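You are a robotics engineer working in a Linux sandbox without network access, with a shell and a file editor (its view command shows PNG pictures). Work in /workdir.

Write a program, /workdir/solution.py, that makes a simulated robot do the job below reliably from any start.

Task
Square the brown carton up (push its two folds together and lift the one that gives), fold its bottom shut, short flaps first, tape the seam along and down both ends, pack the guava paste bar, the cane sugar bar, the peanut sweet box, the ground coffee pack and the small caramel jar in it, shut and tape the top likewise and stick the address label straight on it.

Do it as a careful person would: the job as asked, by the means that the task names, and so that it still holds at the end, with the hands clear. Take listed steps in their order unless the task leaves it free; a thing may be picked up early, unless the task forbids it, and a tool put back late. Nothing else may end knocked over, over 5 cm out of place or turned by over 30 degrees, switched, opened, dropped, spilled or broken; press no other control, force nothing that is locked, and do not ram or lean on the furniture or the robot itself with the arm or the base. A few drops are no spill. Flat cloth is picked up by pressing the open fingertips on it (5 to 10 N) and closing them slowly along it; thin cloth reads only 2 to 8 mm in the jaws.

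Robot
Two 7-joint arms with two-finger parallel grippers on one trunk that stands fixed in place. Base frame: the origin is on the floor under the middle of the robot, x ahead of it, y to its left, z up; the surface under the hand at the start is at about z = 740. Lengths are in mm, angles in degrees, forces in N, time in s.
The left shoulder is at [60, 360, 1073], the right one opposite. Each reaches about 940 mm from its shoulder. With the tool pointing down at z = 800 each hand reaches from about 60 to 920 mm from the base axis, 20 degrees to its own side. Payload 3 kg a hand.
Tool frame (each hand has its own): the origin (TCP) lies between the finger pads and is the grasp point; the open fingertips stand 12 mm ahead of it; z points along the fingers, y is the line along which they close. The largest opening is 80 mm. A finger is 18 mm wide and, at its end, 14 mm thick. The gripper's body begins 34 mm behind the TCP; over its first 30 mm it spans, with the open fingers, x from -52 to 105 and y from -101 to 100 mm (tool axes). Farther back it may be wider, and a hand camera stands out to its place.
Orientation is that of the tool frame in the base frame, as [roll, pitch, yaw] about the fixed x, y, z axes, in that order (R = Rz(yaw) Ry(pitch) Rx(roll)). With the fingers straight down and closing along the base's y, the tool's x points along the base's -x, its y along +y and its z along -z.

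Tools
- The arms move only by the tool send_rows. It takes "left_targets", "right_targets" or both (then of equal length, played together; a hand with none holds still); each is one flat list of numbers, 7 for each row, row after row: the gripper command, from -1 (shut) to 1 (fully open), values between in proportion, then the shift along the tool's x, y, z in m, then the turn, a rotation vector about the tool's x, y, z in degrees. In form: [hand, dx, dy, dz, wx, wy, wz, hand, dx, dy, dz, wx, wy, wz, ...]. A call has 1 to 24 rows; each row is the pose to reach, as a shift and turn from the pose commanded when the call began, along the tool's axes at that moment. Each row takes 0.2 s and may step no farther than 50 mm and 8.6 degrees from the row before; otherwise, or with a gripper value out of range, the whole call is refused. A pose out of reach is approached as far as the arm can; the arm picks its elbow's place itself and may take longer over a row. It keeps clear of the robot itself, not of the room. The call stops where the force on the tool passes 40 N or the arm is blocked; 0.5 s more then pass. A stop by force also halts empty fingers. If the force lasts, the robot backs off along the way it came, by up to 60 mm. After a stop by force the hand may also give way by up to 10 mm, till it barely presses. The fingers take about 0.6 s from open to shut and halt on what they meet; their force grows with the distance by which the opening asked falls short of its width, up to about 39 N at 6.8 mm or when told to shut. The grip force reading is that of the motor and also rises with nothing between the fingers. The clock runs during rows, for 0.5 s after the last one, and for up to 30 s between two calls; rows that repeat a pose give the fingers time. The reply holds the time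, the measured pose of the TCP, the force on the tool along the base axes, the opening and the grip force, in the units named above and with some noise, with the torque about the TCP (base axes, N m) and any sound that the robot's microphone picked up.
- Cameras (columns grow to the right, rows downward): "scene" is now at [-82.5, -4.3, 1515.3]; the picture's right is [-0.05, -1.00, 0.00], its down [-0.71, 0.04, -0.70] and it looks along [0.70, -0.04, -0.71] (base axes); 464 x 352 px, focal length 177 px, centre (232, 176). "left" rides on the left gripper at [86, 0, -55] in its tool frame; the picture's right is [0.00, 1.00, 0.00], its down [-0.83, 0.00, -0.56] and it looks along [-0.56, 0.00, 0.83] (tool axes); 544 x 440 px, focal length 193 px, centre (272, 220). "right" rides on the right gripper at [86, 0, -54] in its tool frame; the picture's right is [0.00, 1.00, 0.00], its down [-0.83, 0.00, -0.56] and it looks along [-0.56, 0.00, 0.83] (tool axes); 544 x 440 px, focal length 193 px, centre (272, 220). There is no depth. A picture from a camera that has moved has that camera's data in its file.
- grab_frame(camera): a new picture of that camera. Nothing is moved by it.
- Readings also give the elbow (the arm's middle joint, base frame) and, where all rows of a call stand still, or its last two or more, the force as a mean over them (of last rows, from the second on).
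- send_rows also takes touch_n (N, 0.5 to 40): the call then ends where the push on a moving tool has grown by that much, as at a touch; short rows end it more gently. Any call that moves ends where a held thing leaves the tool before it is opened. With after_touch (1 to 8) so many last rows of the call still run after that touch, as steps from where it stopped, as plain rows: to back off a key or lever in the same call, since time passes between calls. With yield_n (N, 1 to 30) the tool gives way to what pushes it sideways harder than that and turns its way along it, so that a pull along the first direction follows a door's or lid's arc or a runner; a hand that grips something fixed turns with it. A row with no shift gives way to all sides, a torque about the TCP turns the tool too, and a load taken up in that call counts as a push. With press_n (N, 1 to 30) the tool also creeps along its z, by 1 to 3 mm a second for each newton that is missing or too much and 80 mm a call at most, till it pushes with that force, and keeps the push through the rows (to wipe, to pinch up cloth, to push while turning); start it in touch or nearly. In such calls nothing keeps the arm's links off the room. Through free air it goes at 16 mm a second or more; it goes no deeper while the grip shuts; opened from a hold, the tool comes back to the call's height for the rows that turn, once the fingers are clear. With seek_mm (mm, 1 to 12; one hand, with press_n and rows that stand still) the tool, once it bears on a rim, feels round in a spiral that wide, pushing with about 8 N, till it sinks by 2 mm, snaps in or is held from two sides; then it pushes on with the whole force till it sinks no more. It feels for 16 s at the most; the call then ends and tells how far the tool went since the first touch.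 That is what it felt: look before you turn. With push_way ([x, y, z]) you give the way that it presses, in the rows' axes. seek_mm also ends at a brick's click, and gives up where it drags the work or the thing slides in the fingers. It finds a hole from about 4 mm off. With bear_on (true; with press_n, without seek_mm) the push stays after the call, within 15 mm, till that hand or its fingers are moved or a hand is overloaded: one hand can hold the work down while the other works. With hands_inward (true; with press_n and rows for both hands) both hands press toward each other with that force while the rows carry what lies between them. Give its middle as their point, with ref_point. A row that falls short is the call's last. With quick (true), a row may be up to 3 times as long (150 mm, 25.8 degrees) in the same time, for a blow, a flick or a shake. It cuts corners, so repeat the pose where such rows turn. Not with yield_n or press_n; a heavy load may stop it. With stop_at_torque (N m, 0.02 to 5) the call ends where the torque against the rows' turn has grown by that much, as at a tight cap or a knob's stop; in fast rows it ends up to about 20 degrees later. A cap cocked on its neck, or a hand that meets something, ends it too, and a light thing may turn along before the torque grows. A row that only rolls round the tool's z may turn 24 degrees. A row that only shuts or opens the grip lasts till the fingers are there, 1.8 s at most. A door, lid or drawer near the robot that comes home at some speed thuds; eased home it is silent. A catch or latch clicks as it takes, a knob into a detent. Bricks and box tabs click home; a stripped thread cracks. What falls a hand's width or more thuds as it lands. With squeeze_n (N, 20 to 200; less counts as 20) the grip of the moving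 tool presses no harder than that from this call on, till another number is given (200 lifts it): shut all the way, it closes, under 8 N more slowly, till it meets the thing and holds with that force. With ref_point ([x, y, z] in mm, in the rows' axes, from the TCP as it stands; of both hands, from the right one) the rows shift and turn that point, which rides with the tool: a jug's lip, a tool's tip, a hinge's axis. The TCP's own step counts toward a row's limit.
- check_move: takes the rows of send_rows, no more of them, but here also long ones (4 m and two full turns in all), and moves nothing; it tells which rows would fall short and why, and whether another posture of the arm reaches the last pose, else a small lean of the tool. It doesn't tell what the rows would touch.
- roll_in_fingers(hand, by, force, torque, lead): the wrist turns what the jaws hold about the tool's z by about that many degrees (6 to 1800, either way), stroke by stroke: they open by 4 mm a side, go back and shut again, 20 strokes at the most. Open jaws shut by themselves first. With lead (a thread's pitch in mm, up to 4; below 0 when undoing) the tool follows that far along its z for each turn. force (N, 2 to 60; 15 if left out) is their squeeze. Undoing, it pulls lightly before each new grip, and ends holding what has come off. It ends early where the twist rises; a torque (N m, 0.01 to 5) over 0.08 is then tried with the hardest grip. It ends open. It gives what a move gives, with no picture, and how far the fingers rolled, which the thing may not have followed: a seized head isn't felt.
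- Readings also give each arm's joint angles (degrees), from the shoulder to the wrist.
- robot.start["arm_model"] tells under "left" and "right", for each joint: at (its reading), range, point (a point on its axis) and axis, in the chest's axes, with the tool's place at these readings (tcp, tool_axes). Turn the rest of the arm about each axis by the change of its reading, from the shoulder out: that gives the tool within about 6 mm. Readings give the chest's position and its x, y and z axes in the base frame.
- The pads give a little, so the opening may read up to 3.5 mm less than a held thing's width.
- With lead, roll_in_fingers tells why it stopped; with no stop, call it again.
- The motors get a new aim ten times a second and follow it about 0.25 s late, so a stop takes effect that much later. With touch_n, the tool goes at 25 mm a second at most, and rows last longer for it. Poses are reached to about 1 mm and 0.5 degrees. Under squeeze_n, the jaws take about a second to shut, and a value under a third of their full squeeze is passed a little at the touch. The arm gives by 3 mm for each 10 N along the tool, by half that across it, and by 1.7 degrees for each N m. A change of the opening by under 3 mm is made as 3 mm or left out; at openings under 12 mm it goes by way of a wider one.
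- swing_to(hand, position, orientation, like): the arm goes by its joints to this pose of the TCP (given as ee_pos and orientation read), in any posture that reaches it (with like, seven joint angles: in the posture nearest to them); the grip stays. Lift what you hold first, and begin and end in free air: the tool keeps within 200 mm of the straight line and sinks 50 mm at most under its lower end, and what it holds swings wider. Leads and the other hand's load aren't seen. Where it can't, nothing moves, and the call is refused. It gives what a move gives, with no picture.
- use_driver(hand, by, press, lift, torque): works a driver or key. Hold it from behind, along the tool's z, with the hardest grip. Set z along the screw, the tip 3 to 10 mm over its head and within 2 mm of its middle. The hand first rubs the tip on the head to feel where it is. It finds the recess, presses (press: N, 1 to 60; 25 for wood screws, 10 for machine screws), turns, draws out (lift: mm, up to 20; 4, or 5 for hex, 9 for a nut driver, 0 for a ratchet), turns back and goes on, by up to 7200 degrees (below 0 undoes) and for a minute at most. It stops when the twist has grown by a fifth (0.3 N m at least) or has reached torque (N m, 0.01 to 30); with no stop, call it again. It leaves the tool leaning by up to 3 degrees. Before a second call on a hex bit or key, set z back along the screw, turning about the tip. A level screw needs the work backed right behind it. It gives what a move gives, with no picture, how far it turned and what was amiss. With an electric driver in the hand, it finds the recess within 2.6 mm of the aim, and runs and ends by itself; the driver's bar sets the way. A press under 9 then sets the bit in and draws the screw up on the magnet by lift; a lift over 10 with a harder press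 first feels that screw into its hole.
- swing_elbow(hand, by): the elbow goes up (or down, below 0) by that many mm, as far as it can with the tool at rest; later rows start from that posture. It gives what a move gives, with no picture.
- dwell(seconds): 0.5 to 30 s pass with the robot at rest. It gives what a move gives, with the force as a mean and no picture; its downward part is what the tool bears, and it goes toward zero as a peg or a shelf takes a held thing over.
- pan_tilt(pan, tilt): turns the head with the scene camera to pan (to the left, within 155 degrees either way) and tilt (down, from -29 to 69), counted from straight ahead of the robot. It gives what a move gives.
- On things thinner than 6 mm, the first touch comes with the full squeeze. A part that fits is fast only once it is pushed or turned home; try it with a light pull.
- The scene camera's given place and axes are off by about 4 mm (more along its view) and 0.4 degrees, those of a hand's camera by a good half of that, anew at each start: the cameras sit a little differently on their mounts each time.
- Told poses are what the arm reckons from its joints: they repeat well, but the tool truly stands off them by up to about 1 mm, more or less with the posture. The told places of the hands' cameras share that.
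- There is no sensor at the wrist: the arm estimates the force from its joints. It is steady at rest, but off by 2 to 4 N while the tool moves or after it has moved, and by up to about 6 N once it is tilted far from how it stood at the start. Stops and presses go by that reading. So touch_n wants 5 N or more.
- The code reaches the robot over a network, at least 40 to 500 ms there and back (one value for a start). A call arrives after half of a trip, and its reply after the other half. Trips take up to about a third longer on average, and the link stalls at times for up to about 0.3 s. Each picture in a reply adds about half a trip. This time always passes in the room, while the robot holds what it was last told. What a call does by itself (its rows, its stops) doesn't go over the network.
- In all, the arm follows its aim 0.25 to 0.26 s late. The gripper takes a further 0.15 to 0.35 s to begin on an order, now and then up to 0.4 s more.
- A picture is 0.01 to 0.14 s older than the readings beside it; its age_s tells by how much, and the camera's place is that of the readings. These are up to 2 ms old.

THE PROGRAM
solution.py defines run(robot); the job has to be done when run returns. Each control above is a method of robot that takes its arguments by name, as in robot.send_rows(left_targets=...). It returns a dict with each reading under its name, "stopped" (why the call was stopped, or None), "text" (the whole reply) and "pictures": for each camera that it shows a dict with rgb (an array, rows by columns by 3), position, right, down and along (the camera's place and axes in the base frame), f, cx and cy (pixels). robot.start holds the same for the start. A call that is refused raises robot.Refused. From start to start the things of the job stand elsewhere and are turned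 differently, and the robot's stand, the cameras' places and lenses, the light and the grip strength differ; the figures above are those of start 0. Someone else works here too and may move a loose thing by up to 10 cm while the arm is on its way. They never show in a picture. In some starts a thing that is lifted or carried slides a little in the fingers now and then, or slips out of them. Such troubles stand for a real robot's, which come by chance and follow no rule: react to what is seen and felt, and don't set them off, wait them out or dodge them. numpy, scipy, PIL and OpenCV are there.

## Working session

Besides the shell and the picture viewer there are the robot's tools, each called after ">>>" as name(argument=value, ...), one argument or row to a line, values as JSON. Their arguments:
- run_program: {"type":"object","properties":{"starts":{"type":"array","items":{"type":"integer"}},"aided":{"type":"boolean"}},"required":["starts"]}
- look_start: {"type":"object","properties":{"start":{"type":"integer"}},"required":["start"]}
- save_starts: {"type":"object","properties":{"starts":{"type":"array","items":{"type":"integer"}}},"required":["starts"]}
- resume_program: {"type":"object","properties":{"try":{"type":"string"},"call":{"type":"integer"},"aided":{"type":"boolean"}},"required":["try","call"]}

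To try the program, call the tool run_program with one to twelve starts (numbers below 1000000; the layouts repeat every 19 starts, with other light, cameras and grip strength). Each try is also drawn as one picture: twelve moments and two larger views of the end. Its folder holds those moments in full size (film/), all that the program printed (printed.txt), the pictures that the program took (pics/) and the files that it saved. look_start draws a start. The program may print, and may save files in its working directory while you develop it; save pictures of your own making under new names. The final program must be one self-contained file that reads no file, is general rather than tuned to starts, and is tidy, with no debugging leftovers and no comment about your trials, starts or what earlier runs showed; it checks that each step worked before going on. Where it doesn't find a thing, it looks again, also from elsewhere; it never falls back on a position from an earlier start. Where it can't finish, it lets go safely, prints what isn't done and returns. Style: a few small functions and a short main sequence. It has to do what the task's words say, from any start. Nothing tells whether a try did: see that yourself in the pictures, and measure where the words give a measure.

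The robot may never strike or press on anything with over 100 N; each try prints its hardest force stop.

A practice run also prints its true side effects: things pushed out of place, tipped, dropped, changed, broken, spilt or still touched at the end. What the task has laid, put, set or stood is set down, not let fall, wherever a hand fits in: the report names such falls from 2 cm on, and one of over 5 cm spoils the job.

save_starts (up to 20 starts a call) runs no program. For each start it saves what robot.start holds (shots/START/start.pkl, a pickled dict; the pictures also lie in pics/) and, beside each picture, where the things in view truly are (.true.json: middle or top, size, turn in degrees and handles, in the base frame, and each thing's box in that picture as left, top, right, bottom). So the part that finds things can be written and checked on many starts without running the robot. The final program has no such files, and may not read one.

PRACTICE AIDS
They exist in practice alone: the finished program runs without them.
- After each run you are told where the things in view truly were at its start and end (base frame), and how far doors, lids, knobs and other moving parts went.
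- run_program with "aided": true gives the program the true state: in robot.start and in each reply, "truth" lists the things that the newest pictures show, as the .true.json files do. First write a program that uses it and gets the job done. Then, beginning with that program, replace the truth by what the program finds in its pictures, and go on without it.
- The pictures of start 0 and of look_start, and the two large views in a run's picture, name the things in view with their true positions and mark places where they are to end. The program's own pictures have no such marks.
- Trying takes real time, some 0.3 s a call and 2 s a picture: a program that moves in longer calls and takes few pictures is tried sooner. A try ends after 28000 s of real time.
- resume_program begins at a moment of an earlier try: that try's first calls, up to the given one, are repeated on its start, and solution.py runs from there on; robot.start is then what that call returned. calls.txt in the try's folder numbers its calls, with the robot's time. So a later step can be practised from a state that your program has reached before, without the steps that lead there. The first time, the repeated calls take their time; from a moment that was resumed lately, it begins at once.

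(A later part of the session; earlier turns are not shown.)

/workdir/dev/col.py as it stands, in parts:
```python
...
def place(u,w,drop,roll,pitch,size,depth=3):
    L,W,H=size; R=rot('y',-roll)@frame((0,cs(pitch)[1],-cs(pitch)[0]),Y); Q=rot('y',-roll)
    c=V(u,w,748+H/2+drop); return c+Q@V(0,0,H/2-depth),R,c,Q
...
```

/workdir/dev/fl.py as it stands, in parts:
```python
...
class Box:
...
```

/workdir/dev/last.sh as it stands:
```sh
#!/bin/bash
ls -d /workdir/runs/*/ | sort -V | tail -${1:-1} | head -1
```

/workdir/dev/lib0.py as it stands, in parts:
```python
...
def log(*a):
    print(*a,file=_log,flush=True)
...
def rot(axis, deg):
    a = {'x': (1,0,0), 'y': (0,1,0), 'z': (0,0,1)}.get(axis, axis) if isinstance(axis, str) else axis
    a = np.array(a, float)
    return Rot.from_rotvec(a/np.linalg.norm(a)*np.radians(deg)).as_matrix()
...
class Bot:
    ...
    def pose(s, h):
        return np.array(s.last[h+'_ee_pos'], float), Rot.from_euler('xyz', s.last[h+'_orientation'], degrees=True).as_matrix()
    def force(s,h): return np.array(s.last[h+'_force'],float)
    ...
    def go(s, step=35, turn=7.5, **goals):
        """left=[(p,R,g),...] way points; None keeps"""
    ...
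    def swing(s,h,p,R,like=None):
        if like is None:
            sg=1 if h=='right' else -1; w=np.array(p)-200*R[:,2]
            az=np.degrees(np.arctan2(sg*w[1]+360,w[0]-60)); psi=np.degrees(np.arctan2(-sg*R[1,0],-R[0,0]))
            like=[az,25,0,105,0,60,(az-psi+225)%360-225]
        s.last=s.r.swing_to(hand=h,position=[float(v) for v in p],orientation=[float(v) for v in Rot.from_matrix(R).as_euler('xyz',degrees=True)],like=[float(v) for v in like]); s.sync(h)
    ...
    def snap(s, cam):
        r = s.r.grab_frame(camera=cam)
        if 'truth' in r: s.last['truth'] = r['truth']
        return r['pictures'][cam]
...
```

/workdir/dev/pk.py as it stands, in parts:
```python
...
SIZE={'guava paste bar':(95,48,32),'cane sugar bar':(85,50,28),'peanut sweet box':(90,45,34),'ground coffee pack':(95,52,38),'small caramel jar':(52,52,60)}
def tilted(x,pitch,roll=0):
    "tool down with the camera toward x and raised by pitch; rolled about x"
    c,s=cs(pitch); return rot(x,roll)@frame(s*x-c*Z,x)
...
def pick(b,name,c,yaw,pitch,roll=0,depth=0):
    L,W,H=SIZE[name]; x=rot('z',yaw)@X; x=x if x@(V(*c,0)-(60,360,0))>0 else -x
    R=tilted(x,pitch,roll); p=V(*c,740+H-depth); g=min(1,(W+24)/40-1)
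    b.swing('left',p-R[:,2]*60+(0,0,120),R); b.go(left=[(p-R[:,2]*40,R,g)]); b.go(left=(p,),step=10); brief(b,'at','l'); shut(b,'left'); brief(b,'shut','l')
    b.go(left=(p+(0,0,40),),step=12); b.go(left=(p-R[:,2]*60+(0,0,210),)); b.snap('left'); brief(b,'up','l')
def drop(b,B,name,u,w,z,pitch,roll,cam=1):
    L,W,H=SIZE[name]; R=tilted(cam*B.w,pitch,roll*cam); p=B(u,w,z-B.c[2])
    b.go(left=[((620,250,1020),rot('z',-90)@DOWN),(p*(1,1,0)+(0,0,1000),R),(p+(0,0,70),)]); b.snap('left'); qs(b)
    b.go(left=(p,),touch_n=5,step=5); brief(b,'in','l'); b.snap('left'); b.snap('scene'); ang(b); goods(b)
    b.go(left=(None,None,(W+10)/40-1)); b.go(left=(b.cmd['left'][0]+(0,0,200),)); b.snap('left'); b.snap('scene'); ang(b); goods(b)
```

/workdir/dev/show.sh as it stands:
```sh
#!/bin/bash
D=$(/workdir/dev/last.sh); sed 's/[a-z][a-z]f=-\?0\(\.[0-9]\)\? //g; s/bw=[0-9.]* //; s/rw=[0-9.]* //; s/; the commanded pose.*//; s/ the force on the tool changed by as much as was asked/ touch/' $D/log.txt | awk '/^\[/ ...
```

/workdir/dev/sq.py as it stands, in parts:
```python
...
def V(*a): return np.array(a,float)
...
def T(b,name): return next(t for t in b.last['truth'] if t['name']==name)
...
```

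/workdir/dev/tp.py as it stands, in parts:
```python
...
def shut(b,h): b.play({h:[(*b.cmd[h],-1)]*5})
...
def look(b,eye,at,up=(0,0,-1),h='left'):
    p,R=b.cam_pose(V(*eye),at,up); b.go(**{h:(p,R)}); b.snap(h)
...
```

```bash
cd /workdir/dev; ./show.sh 300; tail -2 $(./last.sh)/calls.txt
```

```text
[splay] 370.1 l:F[-2 -2  6] [732  78 850] r:F[-1  2  6] [ 517 -137  850] | bbf=90 btf=-96.9 fbf=90.1 ftf=-97 lbf=89.8 rbf=89.8 body [564.0, -92.0, 792.0] yaw 135.0 tilt 90
[rel] 372.7 l:F[-1  0 -1] [ 710   57 1002] r:F[ 0  0 -2] [ 538 -116 1002] | btf=-48.5 fbf=90.1 ftf=-48.5 lw=87.9 body [564.0, -92.0, 792.0] yaw 135.0 tilt 90 inside [625.0, -30.0, 748.0] yaw 135.0 tilt 
[splay] 385.5 l:F[ 0 -3  4] [492 104 845] r:F[-1  2  6] [ 758 -162  845] | lbf=89.8 ltf=-98 lw=87.9 rbf=89.8 rtf=-98.2 body [563.0, -90.0, 792.0] yaw 133.0 tilt 90 inside [626.0, -31.0, 748.0] yaw 133.0 tilt 
[rel] 388.2 l:F[-1 -2 -3] [513  81 997] r:F[ 0  0 -1] [ 736 -141  996] | btf=-48.4 ftf=-48.3 lbf=89.8 ltf=-49.1 lw=87.9 rbf=89.8 rtf=-49.3 body [562.0, -90.0, 792.0] yaw 133.0 tilt 90 inside [626.0, -31.0, 748.0] yaw 133.0 tilt  | btf=-48.4 ftf=-48.3 ltf=-49.1 lw=87.9 rtf=-49.3 body [562.0, -90.0, 7
177 395.2 s swing_to
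178 395.4 s grab_frame
```

```bash
cd /workdir/dev; cat > e11.py <<'E'
def main(b):
    B=Box((623.5,-28,843),-46)
    pick(b,'ground coffee pack',(712,410),-14,10); drop(b,B,'ground coffee pack',64,-12,798,10,-24)
    pick(b,'peanut sweet box',(821,438),-116,10); drop(b,B,'peanut sweet box',-64,-12,796,10,24)
    pick(b,'guava paste bar',(888,256),135,26,0,3); drop(b,B,'guava paste bar',0,27,778,26,0)
    pick(b,'cane sugar bar',(648,271),-12,26,0,3); drop(b,B,'cane sugar bar',0,27,803,26,0)
    pick(b,'small caramel jar',(658,490),0,26,0,3); drop(b,B,'small caramel jar',0,-51,803,26,0,-1)
    look(b,B(0,0,220),B(1,1,-50),up=(-1,0,0))
E
./mk.sh lib0.py sq.py fl.py tp.py fp.py pk.py e11.py tail.py; python3 -c "
from col import *
exec(open('pk.py').read())
print(tilted(Y,10,-24)); print(place(70,0,0,24,10,(90,45,34))[1])"
```

```text
built
[[-0.1  0.9  0.4]
 [ 1.   0.   0.2]
 [ 0.2  0.4 -0.9]]
[[-0.1  0.9  0.4]
 [ 1.   0.   0.2]
 [ 0.2  0.4 -0.9]]
```

>>> resume_program(
  try="076_start36",
  call=178,
  aided=true,
)

```text
start 36: the program ran to its end; ended at 497 s after 59 calls; force stops 0; side effects: gift sugar was dropped, not set down; cane sugar bar was let fall 10 cm into its place; picture: runs/077_start36/film.png
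truly, at the start (base frame, mm): brown carton middle [710.0, 75.0, 742.0], turned -90.0 degrees; guava paste bar middle [888.0, 256.0, 756.0], turned 135.0 degrees; brown carton inside top [665.0, 75.0, 828.0], turned -90.0 degrees; cane sugar bar middle [648.0, 271.0, 754.0], turned -12.0 degrees; peanut sweet box middle [821.0, 438.0, 757.0], turned -116.0 degrees; ground coffee pack middle [712.0, 410.0, 759.0], turned -14.0 degrees; small caramel jar middle [658.0, 490.0, 770.0], turned -168.0 degrees; address label middle [695.0, -485.0, 815.0], turned -90.0 degrees; brown carton back bottom flap middle [616.0, -95.0, 752.0], turned to 0.0 degrees (shut 90.0, open 0.0); brown carton back wall middle [710.0, -95.0, 752.0], turned to 178.0 degrees (shut 90.0, open 0.0); red tape gun middle [724.0, -316.0, 769.0], turned 2.0 degrees; brown carton front bottom flap middle [616.0, 75.0, 742.0], turned to 0.0 degrees (shut 90.0, open 0.0); brown carton back top flap middle [804.0, -95.0, 752.0], turned to 0.0 degrees (shut 90.0, open 0.0); brown carton left bottom flap middle [620.0, 110.0, 749.0], turned to 0.0 degrees (shut 90.0, open 0.0)
truly, at the end (base frame, mm): brown carton middle [562.0, -90.0, 792.0], turned 133.0 degrees; guava paste bar middle [643.0, -9.0, 760.0], turned -136.0 degrees; brown carton inside top [626.0, -31.0, 748.0], turned 133.0 degrees; cane sugar bar middle [632.0, 277.0, 754.0], turned -9.0 degrees; peanut sweet box middle [560.0, 22.0, 764.0], turned -136.0 degrees; ground coffee pack middle [674.0, -96.0, 766.0], turned 44.0 degrees; small caramel jar middle [658.0, 490.0, 770.0], turned -168.0 degrees; address label middle [695.0, -485.0, 815.0], turned -90.0 degrees; brown carton right top flap middle [518.0, 84.0, 867.0],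 turned to -49.3 degrees (shut 90.0, open 0.0); brown carton back top flap middle [709.0, 54.0, 872.0], turned to -48.4 degrees (shut 90.0, open 0.0); brown carton right wall middle [541.0, 61.0, 792.0], turned to 87.9 degrees (shut 90.0, open 0.0); brown carton back wall middle [685.0, 33.0, 792.0], turned to 92.1 degrees (shut 90.0, open 0.0); brown carton left top flap middle [730.0, -141.0, 867.0], turned to -49.1 degrees (shut 90.0, open 0.0); brown carton right bottom flap middle [571.0, 30.0, 745.0], turned to 89.8 degrees (shut 90.0, open 0.0); brown carton front top flap middle [539.0, -112.0, 872.0], turned to -48.3 degrees (shut 90.0, open 0.0); brown carton back bottom flap middle [654.0, 3.0, 742.0], turned to 90.0 degrees (shut 90.0, open 0.0)
truly, parts that move: brown carton back bottom flap turns from 90 (shut) to 0 (open) degrees: 0 at the start, 0 to 90 on the way, 90 at the end; brown carton back wall turns from 90 (shut) to 0 (open) degrees: 178 at the start, 92.1 to 178 on the way, 92.1 at the end; brown carton front bottom flap turns from 90 (shut) to 0 (open) degrees: 0 at the start, 0 to 90.1 on the way, 90.1 at the end; brown carton back top flap turns from 90 (shut) to 0 (open) degrees: 0 at the start, -96.9 to 0.8 on the way, -48.4 at the end; brown carton left bottom flap turns from 90 (shut) to 0 (open) degrees: 0 at the start, 0 to 89.8 on the way, 89.8 at the end; brown carton front top flap turns from 90 (shut) to 0 (open) degrees: -0.6 at the start, -97 to -0.6 on the way, -48.3 at the end; brown carton left top flap turns from 90 (shut) to 0 (open) degrees: 0 at the start, -98 to 0 on the way, -49.1 at the end; brown carton right top flap turns from 90 (shut) to 0 (open) degrees: -0 at the start, -98.2 to -0 on the way, -49.3 at the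 end
```

```bash
cd /workdir/dev; ./show.sh 330 | sed 's/[lr][b]*[fw]=[^ ]* //g; s/[bf]bf=[^ ]* //g; s/body [^|]*inside//'; tail -2 $(./last.sh)/calls.txt
```

```text
[at] t=404.4 l:[711.2 410.3 778. ] F[-0.5 -0.3 -0.1] w75.6
[shut] t=406.5 l:[711.9 410.2 778.1] F[-2.1 -1.1 -0.2] w50.9
[up] t=410.1 l:[ 701.   412.3 1047.5] F[-0.9 -0.7 -1.7] w50.7
[q] [ 24  42  13  97 -40  20 -68] [  6   1  -3 113   0  66   3]
[in] t=422.4 l:[659.7 -82.2 797.6] F[-1.8 -1.3 -2.2] w50.7 | ftf=-48.3 ltf=-49.1  [626.0, -31.0, 748.0] yaw 133.0 tilt  | ground coffee pack [666.0, -89.0, 776.0] 44.0 24 | btf=-48.4 ftf=-48.3 ltf=-49.1 rtf=-49.
[at] t=434.1 l:[820.6 437.7 774.2] F[-2.  -0.4 -0.2] w68.8
[shut] t=436.6 l:[820.5 437.8 774.1] F[-0.7 -0.2 -1.4] w44.6
[up] t=440.3 l:[ 816.2  428.3 1042.7] F[-1.8 -2.2 -2.6] w44.6
[q] [ 31  40   9  89 -19  75 -90] [  6   1  -3 113   0  66   3]
[in] t=449.3 l:[571.1   9.5 796.8] F[-1.6 -0.4 -2.2] w44.6 | ftf=-48.3 rtf=-49.3  [626.0, -31.0, 748.0] yaw 133.0 tilt  | peanut sweet box [567.0, 15.0, 781.0] -136.0 24 | ground coffee pack [674.0, -96.0, 766.0] 44.0 0 | btf=-48.4 ftf=
[at] t=461.9 l:[887.9 256.1 767.6] F[-1.   1.3 -0.4] w71.6
[shut] t=464.0 l:[888.  255.9 767.6] F[ 0.3 -0.1 -0.6] w47.9
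[up] t=467.6 l:[ 870.1  275.9 1031.6] F[-1.1 -0.5 -3.3] w47.9
[q] [  3  50  43  93 -68  64 -60] [  6   1  -3 113   0  66   3]
[in] t=479.7 l:[642.8  -9.  778.3] F[-0.4  0.5 -3.2] w47.9 | btf=-48.4  [626.0, -31.0, 748.0] yaw 133.0 tilt  | guava paste bar [643.0, -9.0, 767.0] -136.0 0 | peanut sweet box [560.0, 22.0, 764.0] -136.0 0 | ground coffee pack [674.0, -
[at] t=490.4 l:[647.7 271.5 765.4] F[-1.4 -0.2 -0.2] w73.9
[shut] t=492.5 l:[647.7 271.2 765.3] F[-3.3  0.9 -0.1] w50.0
!! ['stopped in row 5 (left hand): the held thing left the tool
[HALT] t=495.7 stop=stopped in row 5 (left hand): the held thing left the tool
    l [630.7, 274.3, 952.0] [180.0, -25.8, -11.9] F [-2.7, -0.3, -1.3] T [0.06, -0.39, 0.08] w 8.2 0.1 q [-43, 13, 48, 137, -31, 10, -161] err [0. 0. 0.]
    r [619.8, -330.0, 1099.9] [179.8, 0.2, -179.8] F [2.1, 1.3, 0.9] T [0.0, 0.22, -0.12] w 50.2 0.0 q [6, 1, -3, 113, 0, 66, 3] err [-0.1 -0.3  0.5]
     ['stopped in row 5 (left hand): the held thing left the tool | btf=-48.4 ftf=-48.3 ltf=-49.1 rtf=-49.3  [626.0, -31.0, 748.0] yaw 133.0 tilt 
236 496.2 s grab_frame
237 496.5 s grab_frame
```

```bash
cd /workdir/dev; tail -14 ../runs/077_start36/calls.txt; grep -A4 HALT ../runs/077_start36/log.txt | cut -c1-600
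cat > e11.py <<'E'
def rel(b,name,tag):
    b.snap('left'); p,R=b.pose('left')
    try: t=T(b,name); log(tag,b.last['t'],R.T@(V(*t['centre'])-p),t['tilt'],b.last['left_width'],b.last['left_finger_force'],b.force('left'))
    except StopIteration: log(tag,'none')
def main(b):
    n='cane sugar bar'; c=(648,271); yaw=-12
    for k in range(8):
        L,W,H=SIZE[n]; x=rot('z',yaw)@X; R=tilted(x,26); p=V(*c,740+H-3)
        if k==0: b.swing('left',p-R[:,2]*60+(0,0,120),R)
        b.go(left=[(p-R[:,2]*40,R,.85)]); b.go(left=(p,),step=10); shut(b,'left'); rel(b,n,'shut')
        b.go(left=(p+(0,0,40),),step=12); rel(b,n,'40')
        try:
            b.go(left=(p-R[:,2]*60+(0,0,210),)); rel(b,n,'210')
            b.go(left=(p+(0,0,20),)); rel(b,n,'20'); b.go(left=(p+(0,0,1),),step=6)
        except Halt: pass
        b.go(left=(None,None,.85)); b.go(left=(p+(0,0,100),)); b.snap('left'); t=T(b,n); c=t['centre'][:2]; yaw=(t['yaw']+90)%180-90
E
./mk.sh lib0.py sq.py fl.py tp.py fp.py pk.py e11.py tail.py
```

```text
224 480.2 s grab_frame
225 481.6 s send_rows
226 483.5 s send_rows
227 483.7 s grab_frame
228 484.0 s grab_frame
229 487.2 s swing_to
230 488.7 s send_rows
231 490.4 s send_rows
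232 492.5 s send_rows
233 494.0 s send_rows
234 495.7 s send_rows
235 495.9 s grab_frame
236 496.2 s grab_frame
237 496.5 s grab_frame
[HALT] t=495.7 stop=stopped in row 5 (left hand): the held thing left the tool; the commanded pose is now the measured one
    l [630.7, 274.3, 952.0] [180.0, -25.8, -11.9] F [-2.7, -0.3, -1.3] T [0.06, -0.39, 0.08] w 8.2 0.1 q [-43, 13, 48, 137, -31, 10, -161] err [0. 0. 0.]
    r [619.8, -330.0, 1099.9] [179.8, 0.2, -179.8] F [2.1, 1.3, 0.9] T [0.0, 0.22, -0.12] w 50.2 0.0 q [6, 1, -3, 113, 0, 66, 3] err [-0.1 -0.3  0.5]
     ['stopped in row 5 (left hand): the held thing left the tool; the commanded pose is now the measured one']
       bbf=90 btf=-48.4 bw=92.1 ftf=-48.3 ltf=-49.1 rbf=89.8 rtf=-49.3 rw=87.9 body [562.0, -90.0, 792.0] yaw 133.0 tilt 90 inside [626.0, -31.0, 748.0] yaw 133.0 tilt 
built
```

```bash
cd /workdir/dev; ls; cat lib0.py
```

```text
col.py
e1.py
e10.py
e11.py
e2.py
e3.py
e4.py
e5.py
e6.py
e7.py
e8.py
e8tape.py
e9.py
fl.py
fp.py
geo.py
kin.py
last.sh
lib0.py
log.txt
mk.sh
mont.py
pk.py
ps.py
sh.sh
show.sh
sq.py
t1.py
t2.py
tail.py
tp.py
import numpy as np, cv2
from scipy.spatial.transform import Rotation as Rot
_log=open('log.txt','w')
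def log(*a):
    print(*a,file=_log,flush=True)
np.set_printoptions(precision=1,suppress=True,linewidth=200)
DOWN = np.diag([-1.0, 1.0, -1.0])
def rot(axis, deg):
    a = {'x': (1,0,0), 'y': (0,1,0), 'z': (0,0,1)}.get(axis, axis) if isinstance(axis, str) else axis
    a = np.array(a, float)
    return Rot.from_rotvec(a/np.linalg.norm(a)*np.radians(deg)).as_matrix()
def unit(v):
    v = np.array(v, float); return v/np.linalg.norm(v)
def frame(z, x):
    z = unit(z); x = np.array(x, float); x = unit(x - z*(x@z))
    return np.column_stack([x, np.cross(z, x), z])
STRICT=True
class Halt(Exception): pass
class Bot:
    def __init__(s, robot):
        s.r = robot; s.last = robot.start; s.cmd = {}; s.grip = {}
        for h in ('left','right'):
            s.sync(h); s.grip[h] = s.last[h+'_width']/40-1 if s.last[h+'_finger_force']<8 else -1.0
            s.grip[h] = float(np.clip(s.grip[h],-1,1))
    def pose(s, h):
        return np.array(s.last[h+'_ee_pos'], float), Rot.from_euler('xyz', s.last[h+'_orientation'], degrees=True).as_matrix()
    def force(s,h): return np.array(s.last[h+'_force'],float)
    def sync(s, h): s.cmd[h] = s.pose(h)
    def play(s, paths, **kw):
        """paths: {hand: [(p, R, grip)...]}"""
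        n = len(next(iter(paths.values())))
        for i in range(0, n, 24):
            args = {}; start={h:s.cmd[h][0] for h in paths}
            for h, path in paths.items():
                p0, R0 = s.cmd[h]; rows = []
                for p, R, g in path[i:i+24]:
                    rows += [float(g), *(R0.T@(p-p0)/1000), *Rot.from_matrix(R0.T@R).as_rotvec(degrees=True)]
                args[h+'_targets'] = [round(float(v),6) for v in rows]
            s.last = s.r.send_rows(**args, **kw)
            for h, path in paths.items():
                p, R, g = path[i:i+24][-1]; s.cmd[h] = (p, R); s.grip[h] = g
                moved=np.linalg.norm(p-start[h])
                if 'press_n' in kw and not s.last['stopped']:
                    q,Q=s.pose(h); w=Q@np.array(kw.get('push_way',(0,0,1.)))
                    s.cmd[h]=(q+w*max(0,-s.force(h)@w)/2.7,R)
                elif s.last['stopped'] or np.linalg.norm(s.pose(h)[0]-p)>15: s.sync(h)
                elif moved>60 and np.linalg.norm(s.force(h))<5: s.sync(h)
            if s.last['stopped'] or 'out of reach' in s.last['text'] or 'leant' in s.last['text']: log('!!',[x for x in s.last['text'].split('\n') if 'stopped in' in x or 'out of reach' in x or 'leant' in x], {h:s.pose(h)[0] for h in paths})
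            if STRICT and ('out of reach' in s.last['text'] or (s.last['stopped'] and 'touch_n' not in kw)): raise Halt()
            if s.last['stopped'] or any(np.linalg.norm(s.pose(h)[0]-paths[h][i:i+24][-1][0])>45 for h in paths): break
        return s.last
    def line(s, a, b, n):
        w = Rot.from_matrix(a[1].T@b[1]).as_rotvec()
        return [(a[0]+(b[0]-a[0])*k/n, a[1]@Rot.from_rotvec(w*k/n).as_matrix(), b[2]) for k in range(1, n+1)]
    def go(s, step=35, turn=7.5, **goals):
        """left=[(p,R,g),...] way points; None keeps"""
        kw = {k: goals.pop(k) for k in list(goals) if k not in ('left','right')}
        goals = {h: (g if isinstance(g, list) else [g]) for h, g in goals.items()}
        cur = {h: (*s.cmd[h], s.grip[h]) for h in goals}
        paths = {h: [] for h in goals}
        for i in range(max(map(len, goals.values()))):
            nxt = {}; n = 1
            for h in goals:
                w = goals[h][min(i, len(goals[h])-1)]; w = tuple(w)+(None,)*(3-len(w))
                nxt[h] = (cur[h][0] if w[0] is None else np.array(w[0], float), cur[h][1] if w[1] is None else w[1], cur[h][2] if w[2] is None else w[2])
                n = max(n, np.linalg.norm(nxt[h][0]-cur[h][0])/step, np.degrees(Rot.from_matrix(cur[h][1].T@nxt[h][1]).magnitude())/turn)
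            for h in goals: paths[h] += s.line(cur[h], nxt[h], int(np.ceil(n-1e-6)))
            cur = nxt
        return s.play(paths, **kw)
    def swing(s,h,p,R,like=None):
        if like is None:
            sg=1 if h=='right' else -1; w=np.array(p)-200*R[:,2]
            az=np.degrees(np.arctan2(sg*w[1]+360,w[0]-60)); psi=np.degrees(np.arctan2(-sg*R[1,0],-R[0,0]))
            like=[az,25,0,105,0,60,(az-psi+225)%360-225]
        s.last=s.r.swing_to(hand=h,position=[float(v) for v in p],orientation=[float(v) for v in Rot.from_matrix(R).as_euler('xyz',degrees=True)],like=[float(v) for v in like]); s.sync(h)
    def home(s,h):
        s.swing(h,(620,330 if h=='left' else -330,1100),DOWN)
    def say(s, tag=''):
        l = s.last
        log(f"[{tag}] t={l['t']} stop={l['stopped']}")
        for h in ('left','right'):
            log('   ', h[0], l[h+'_ee_pos'], l[h+'_orientation'], 'F', l[h+'_force'], 'T', l[h+'_wrist_torque'], 'w', l[h+'_width'], l[h+'_finger_force'], 'q', [round(v) for v in l[h+'_joint angles']], 'err', np.round(s.pose(h)[0]-s.cmd[h][0],1))
        extra = [x for x in l['text'].split('\n') if not x.startswith(('t:','left_','right_','chest','head','left joints','right joints'))]
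        if extra: log('    ', extra)
    def truth(s, full=False):
        for t in s.last.get('truth', []):
            if full: log('     ', {k:v for k,v in t.items() if k not in ('box','moves','shut_open')})
            elif 'carton' in t['name'] : log('     ', t['name'], t.get('centre',t.get('top')), t.get('now',''), t.get('yaw',''), t.get('tilt',''))
    def snap(s, cam):
        r = s.r.grab_frame(camera=cam)
        if 'truth' in r: s.last['truth'] = r['truth']
        return r['pictures'][cam]
    def cam_pose(s, eye, at, up=(0,0,1)):
        """tool pose so that hand camera is at eye looking at `at`; picture down ~ toward -up or so"""
        al = unit(np.array(at,float)-eye); dn = np.array(up,float); dn = unit(dn-al*(dn@al)); rt = np.cross(dn, al)
        C = np.column_stack([rt, dn, al]); Ct = np.column_stack([[0,1,0],[-0.8272,0,-0.562],[-0.562,0,0.8272]])
        R = C@Ct.T
        return np.array(eye,float)-R@np.array([86,0,-55.]), R
def ang(b):
    T={t['name'].replace('brown carton','').strip():t for t in b.last.get('truth',[]) if 'carton' in t['name']}
    o=[]
    for n,t in sorted(T.items()):
        if 'now' in t: o.append(''.join(w[0] for w in n.split())+'=%g'%t['now'])
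    for n in ('','inside'):
        if n in T: t=T[n]; o.append(f"{n or 'body'} {t.get('centre',t.get('top'))} yaw {t['yaw']} tilt {t.get('tilt','')}")
    log('      ',' '.join(o)); return T
def brief(b,tag='',hs='lr'):
    l=b.last; s=f"[{tag}] t={l['t']}"
    for h in ('left','right'):
        if h[0] in hs: s+=f" {h[0]}:{np.array(l[h+'_ee_pos'])} F{np.array(l[h+'_force'])} w{l[h+'_width']}"
    extra = [x for x in l['text'].split('\n') if not x.startswith(('t:','left_','right_','chest','head','left joints','right joints'))]
    log(s,*extra)
```

```bash
cd /workdir/dev; cat sq.py fl.py
```

```text
RL=rot('z',-90)@DOWN; RR=rot('z',90)@DOWN
def V(*a): return np.array(a,float)
def cs(d): return np.cos(np.radians(d)),np.sin(np.radians(d))
def T(b,name): return next(t for t in b.last['truth'] if t['name']==name)
def hold(b,h,n,rows=4,**kw):
    return b.play({h:[(*b.cmd[h],b.grip[h])]*rows},press_n=n,**kw)
def drag17(b):
    b.go(left=[((680,110,900),DOWN,.5),((680,110,775),)], right=[((680,-130,900),DOWN,.5),((680,-130,775),)])
    b.go(left=((680,110,762.5),),right=((680,-130,764),))
    pl,pr=b.cmd['left'][0],b.cmd['right'][0]
    b.go(left=(pl+(-125,-35,0),),right=(pr+(-125,-35,0),),step=15)
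    b.go(left=((555,75,860),),right=((555,-165,860),))
def square(b,x,y):
    "x,y: middle of the flat carton"
    b.go(left=[((x,y+220,860),RL,.25),((x,y+220,753.5),)],right=[((x,y-220,860),RR,.25),((x,y-220,753.5),)])
    def tips(th):
        c,s=cs(th); fold=y+205+np.interp(th,[2,28,60],[0,5,-50])
        push=np.interp(th,[2,8,20,45,90],[15,15,3,1,1])
        l=V(x,fold+max(9,54-55*c/s)-push,753.5)
        r=V(x,fold-240-170*c-9-2*s+push,747.5+170*s-np.interp(th,[20,60],[0,12]))
        return (l,RL,.25),(r,RR,.25)
    l,r=tips(2); b.go(left=(l[0]+(0,14,0),),right=(r[0]+(0,-14,0),),step=4); brief(b,'squeeze'); ang(b)
    way=list(RR.T@V(0,1,0))
    hold(b,'right',27,8,push_way=way); brief(b,'press'); ang(b)
    for dz in (8,12,20,25):
        b.go(right=(b.cmd['right'][0]+(0,0,dz),),step=dz/6,press_n=27,push_way=way); brief(b,'lift'); ang(b)
    for ths in ((30,35,40,45),(50,55,60,65,70,75,80,85,88)):
        w=[tips(t) for t in ths]; b.play({'left':[k[0] for k in w],'right':[k[1] for k in w]}); brief(b,'arc%d'%ths[-1]); ang(b)
    hold(b,'right',12,10,bear_on=True); brief(b,'bear'); ang(b)
    p=b.cmd['left'][0]; mid=b.pose('right')[0][1]+130
    b.go(left=[(p+(0,20,20),),((x,p[1]+20,960),),((x,mid+60,960),),((x,mid+60,935),)]); brief(b,'ltop'); ang(b)
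    hold(b,'left',12,8,bear_on=True); brief(b,'bear'); ang(b)
    p=b.cmd['right'][0]
    b.go(right=[(p+(0,-15,15),),((x,p[1]-15,950),),((x,mid-80,950),),((x,mid-80,935),)])
    hold(b,'right',12,8,bear_on=True); brief(b,'bear'); ang(b)
    b.go(left=[(b.cmd['left'][0]+(0,0,40),),((x-30,mid+330,1020),)])
    p=b.pose('right')[0]
    def arc(th): 
        c,s=cs(th); return p+170*V(0,-c,s-1)
    def rel(ths,n):
        d=b.cmd['right'][0]-arc(ths[0])
        b.play({'right':[(arc(t)+d,RR,.25) for t in ths]},press_n=n); brief(b,str(ths[-1]),'r'); ang(b)
    rel(range(90,137,2),12)
    p=b.pose('right')[0]
    b.go(right=[(p+(0,-30,45),),(p+(0,-30,120),)],step=10); ang(b)
    b.last=b.r.dwell(seconds=2); b.snap('scene'); ang(b)
def stand(b,x,y,to,yaw=0):
    "x,y: middle of the top wall of the lying tube"
    R=frame((1,0,0),(0,-1,0)); p=V(x-136+15,y,915)
    b.go(right=[((x-150,y,1050),DOWN,0),(p+(-80,0,80),R),(p+(-40,0,0),),(p,)]); brief(b,'at flap','r')
    b.go(right=(p,R,-1)); b.play({'right':[(p,R,-1)]*4}); brief(b,'pinch','r'); ang(b)
    b.go(right=(p+(0,0,170),),step=25); brief(b,'lift','r'); b.snap('scene'); ang(b)
    R1=rot('y',90)@R
    q=V(to[0],to[1],1085)+rot('z',yaw)@V(0,-86,0)
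    b.go(right=[(q+(0,60,0),R1),(q,rot('z',yaw)@DOWN)]); brief(b,'hang','r'); b.snap('scene'); ang(b)
    b.go(right=(q+(0,0,-1085+740+272-15+5),),step=10); brief(b,'down','r'); b.snap('scene'); ang(b)
    b.go(right=(None,None,-.3)); b.go(right=(b.cmd['right'][0]+(0,0,80),)); b.snap('scene'); ang(b)
X,Y,Z=np.eye(3)
def rep(b,tag,hs=('left','right')):
    log(f'[{tag}]',b.last['t'],*[f'{h[0]}:F{np.round(b.force(h)).astype(int)} {np.round(b.pose(h)[0]).astype(int)}' for h in hs]); ang(b)
def qs(b): log('[q]',*[np.round(b.last[h+'_joint angles']).astype(int) for h in ('left','right')])
def lean(out,deg,cam=1):
    "tool down, leaning toward out by deg, camera toward cam*out"
    c,s=cs(deg); return frame(-c*Z-s*out,cam*out)
def onflap(H,out,phi,R,side=1,r=66,g=.25):
    c,s=cs(phi); d=c*Z-s*out; n=side*(c*out+s*Z)
    return (H+r*d+(2+9*abs(n@R[:,0]))*n-12*R[:,2],R,g)
def up(w,dz): return (w[0]+(0,0,dz),)+w[1:]
class Box:
    def __init__(s,c,yaw): s.c=V(*c); s.yaw=yaw; s.R=rot('z',yaw); s.u,s.w=s.R[:,0],s.R[:,1]
    def __call__(s,*p): return s.c+s.R@V(*p)
def splay(b,B):
    P=lambda sg,t: onflap(B(0,sg*86.5,0),sg*B.w,t,lean(sg*B.w,0),-1)
    both=lambda ts,dz=0: dict(left=[up(P(1,t),dz) for t in ts],right=[up(P(-1,t),dz) for t in ts])
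    w=both([12],70)
    b.swing('left',B(0,200,170),w['left'][0][1]); b.swing('right',B(0,-200,170),w['right'][0][1]); qs(b)
    b.go(**w); b.go(**both([12]+list(range(8,-101,-6)))); rep(b,'splay')
    b.go(**both([-80,-60,-40])); b.go(**both([-40],90)); b.snap('scene'); rep(b,'rel')
def shorts(b,B,top=125):
    def P(sg,t): return onflap(B(sg*122,0,-4),sg*B.u,t,lean(sg*B.u,np.interp(t,[0,60,105,135],[-8 if sg>0 else 15,12,15,2])),r=np.interp(t,[0,90,135,150],[68,58,50,44]))
    both=lambda ts,dz=0: dict(left=[up(P(-1,t),dz) for t in ts],right=[up(P(1,t),dz) for t in ts])
    w=both([-10],60)
    b.go(left=(B(-120,150,160),w['left'][0][1]),right=(B(120,-150,160),w['right'][0][1]))
    b.go(**w); b.go(**both([-10])); b.go(**both(range(-10,106,5))); rep(b,'short105')
    b.go(**both(list(range(110,top+1,5)))); rep(b,'short'); qs(b)
    b.go(**both(range(top,40,-10))); b.go(left=[up(P(-1,45),60),(B(-120,100,150),)],right=[up(P(1,45),60),(B(120,-150,150),)]); b.snap('scene'); rep(b,'rel')
def longs(b,B):
    P=lambda sg,t: onflap(B(0,sg*86.5,0),sg*B.w,t,lean(sg*B.w,np.interp(t,[-60,0,60],[10,25,45])),r=np.interp(t,[0,60],[66,52]))
    Rh=lean(B.w,0)
    b.go(left=(B(0,100,150),Rh,1),right=(B(0,-190,150),)+P(-1,-66)[1:])
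    b.go(left=[(B(0,40,130),),(B(0,40,55),)],right=[(B(0,-190,60),),(B(0,-190,20),)])
    b.go(left=(B(0,40,7),),step=8); rep(b,'hold')
    b.go(right=[P(-1,t) for t in range(-66,1,6)]); rep(b,'r0')
    for t in (24,48,72): b.go(right=[P(-1,k) for k in range(t-18,t+1,6)]); rep(b,'r%d'%t)
    b.go(right=[P(-1,t) for t in (78,84,90,93)]); rep(b,'r90'); qs(b)
    b.go(left=[(B(0,45,70),),(B(0,100,130),),(B(0,190,130),)+P(1,-66)[1:],(B(0,190,20),)]); rep(b,'left off')
    b.go(left=[P(1,t) for t in range(-66,1,6)]); rep(b,'l0')
    b.go(left=[P(1,t) for t in range(6,55,6)]); rep(b,'l54')
    b.go(left=[P(1,t) for t in (60,66,72,78,84,90,93,93,93)]); rep(b,'l90'); qs(b)
    both=lambda ts,dz=0: dict(left=[up(P(1,t),dz) for t in ts],right=[up(P(-1,t),dz) for t in ts])
    b.go(**both(range(80,10,-10))); b.go(left=(B(0,150,150),),right=(B(0,-150,150),)); b.snap('scene'); rep(b,'rel')
def centre(b):
    t=T(b,'brown carton inside'); a=V(*T(b,'brown carton back wall')['centre']); c=V(*t['top']); yaw=(t['yaw']+90)%180-90
    u=rot('z',yaw)[:,0]; c=c+u*((a-c)@u)/2; c[2]=a[2]+51; log(c,yaw)
    return Box(c,yaw)
```

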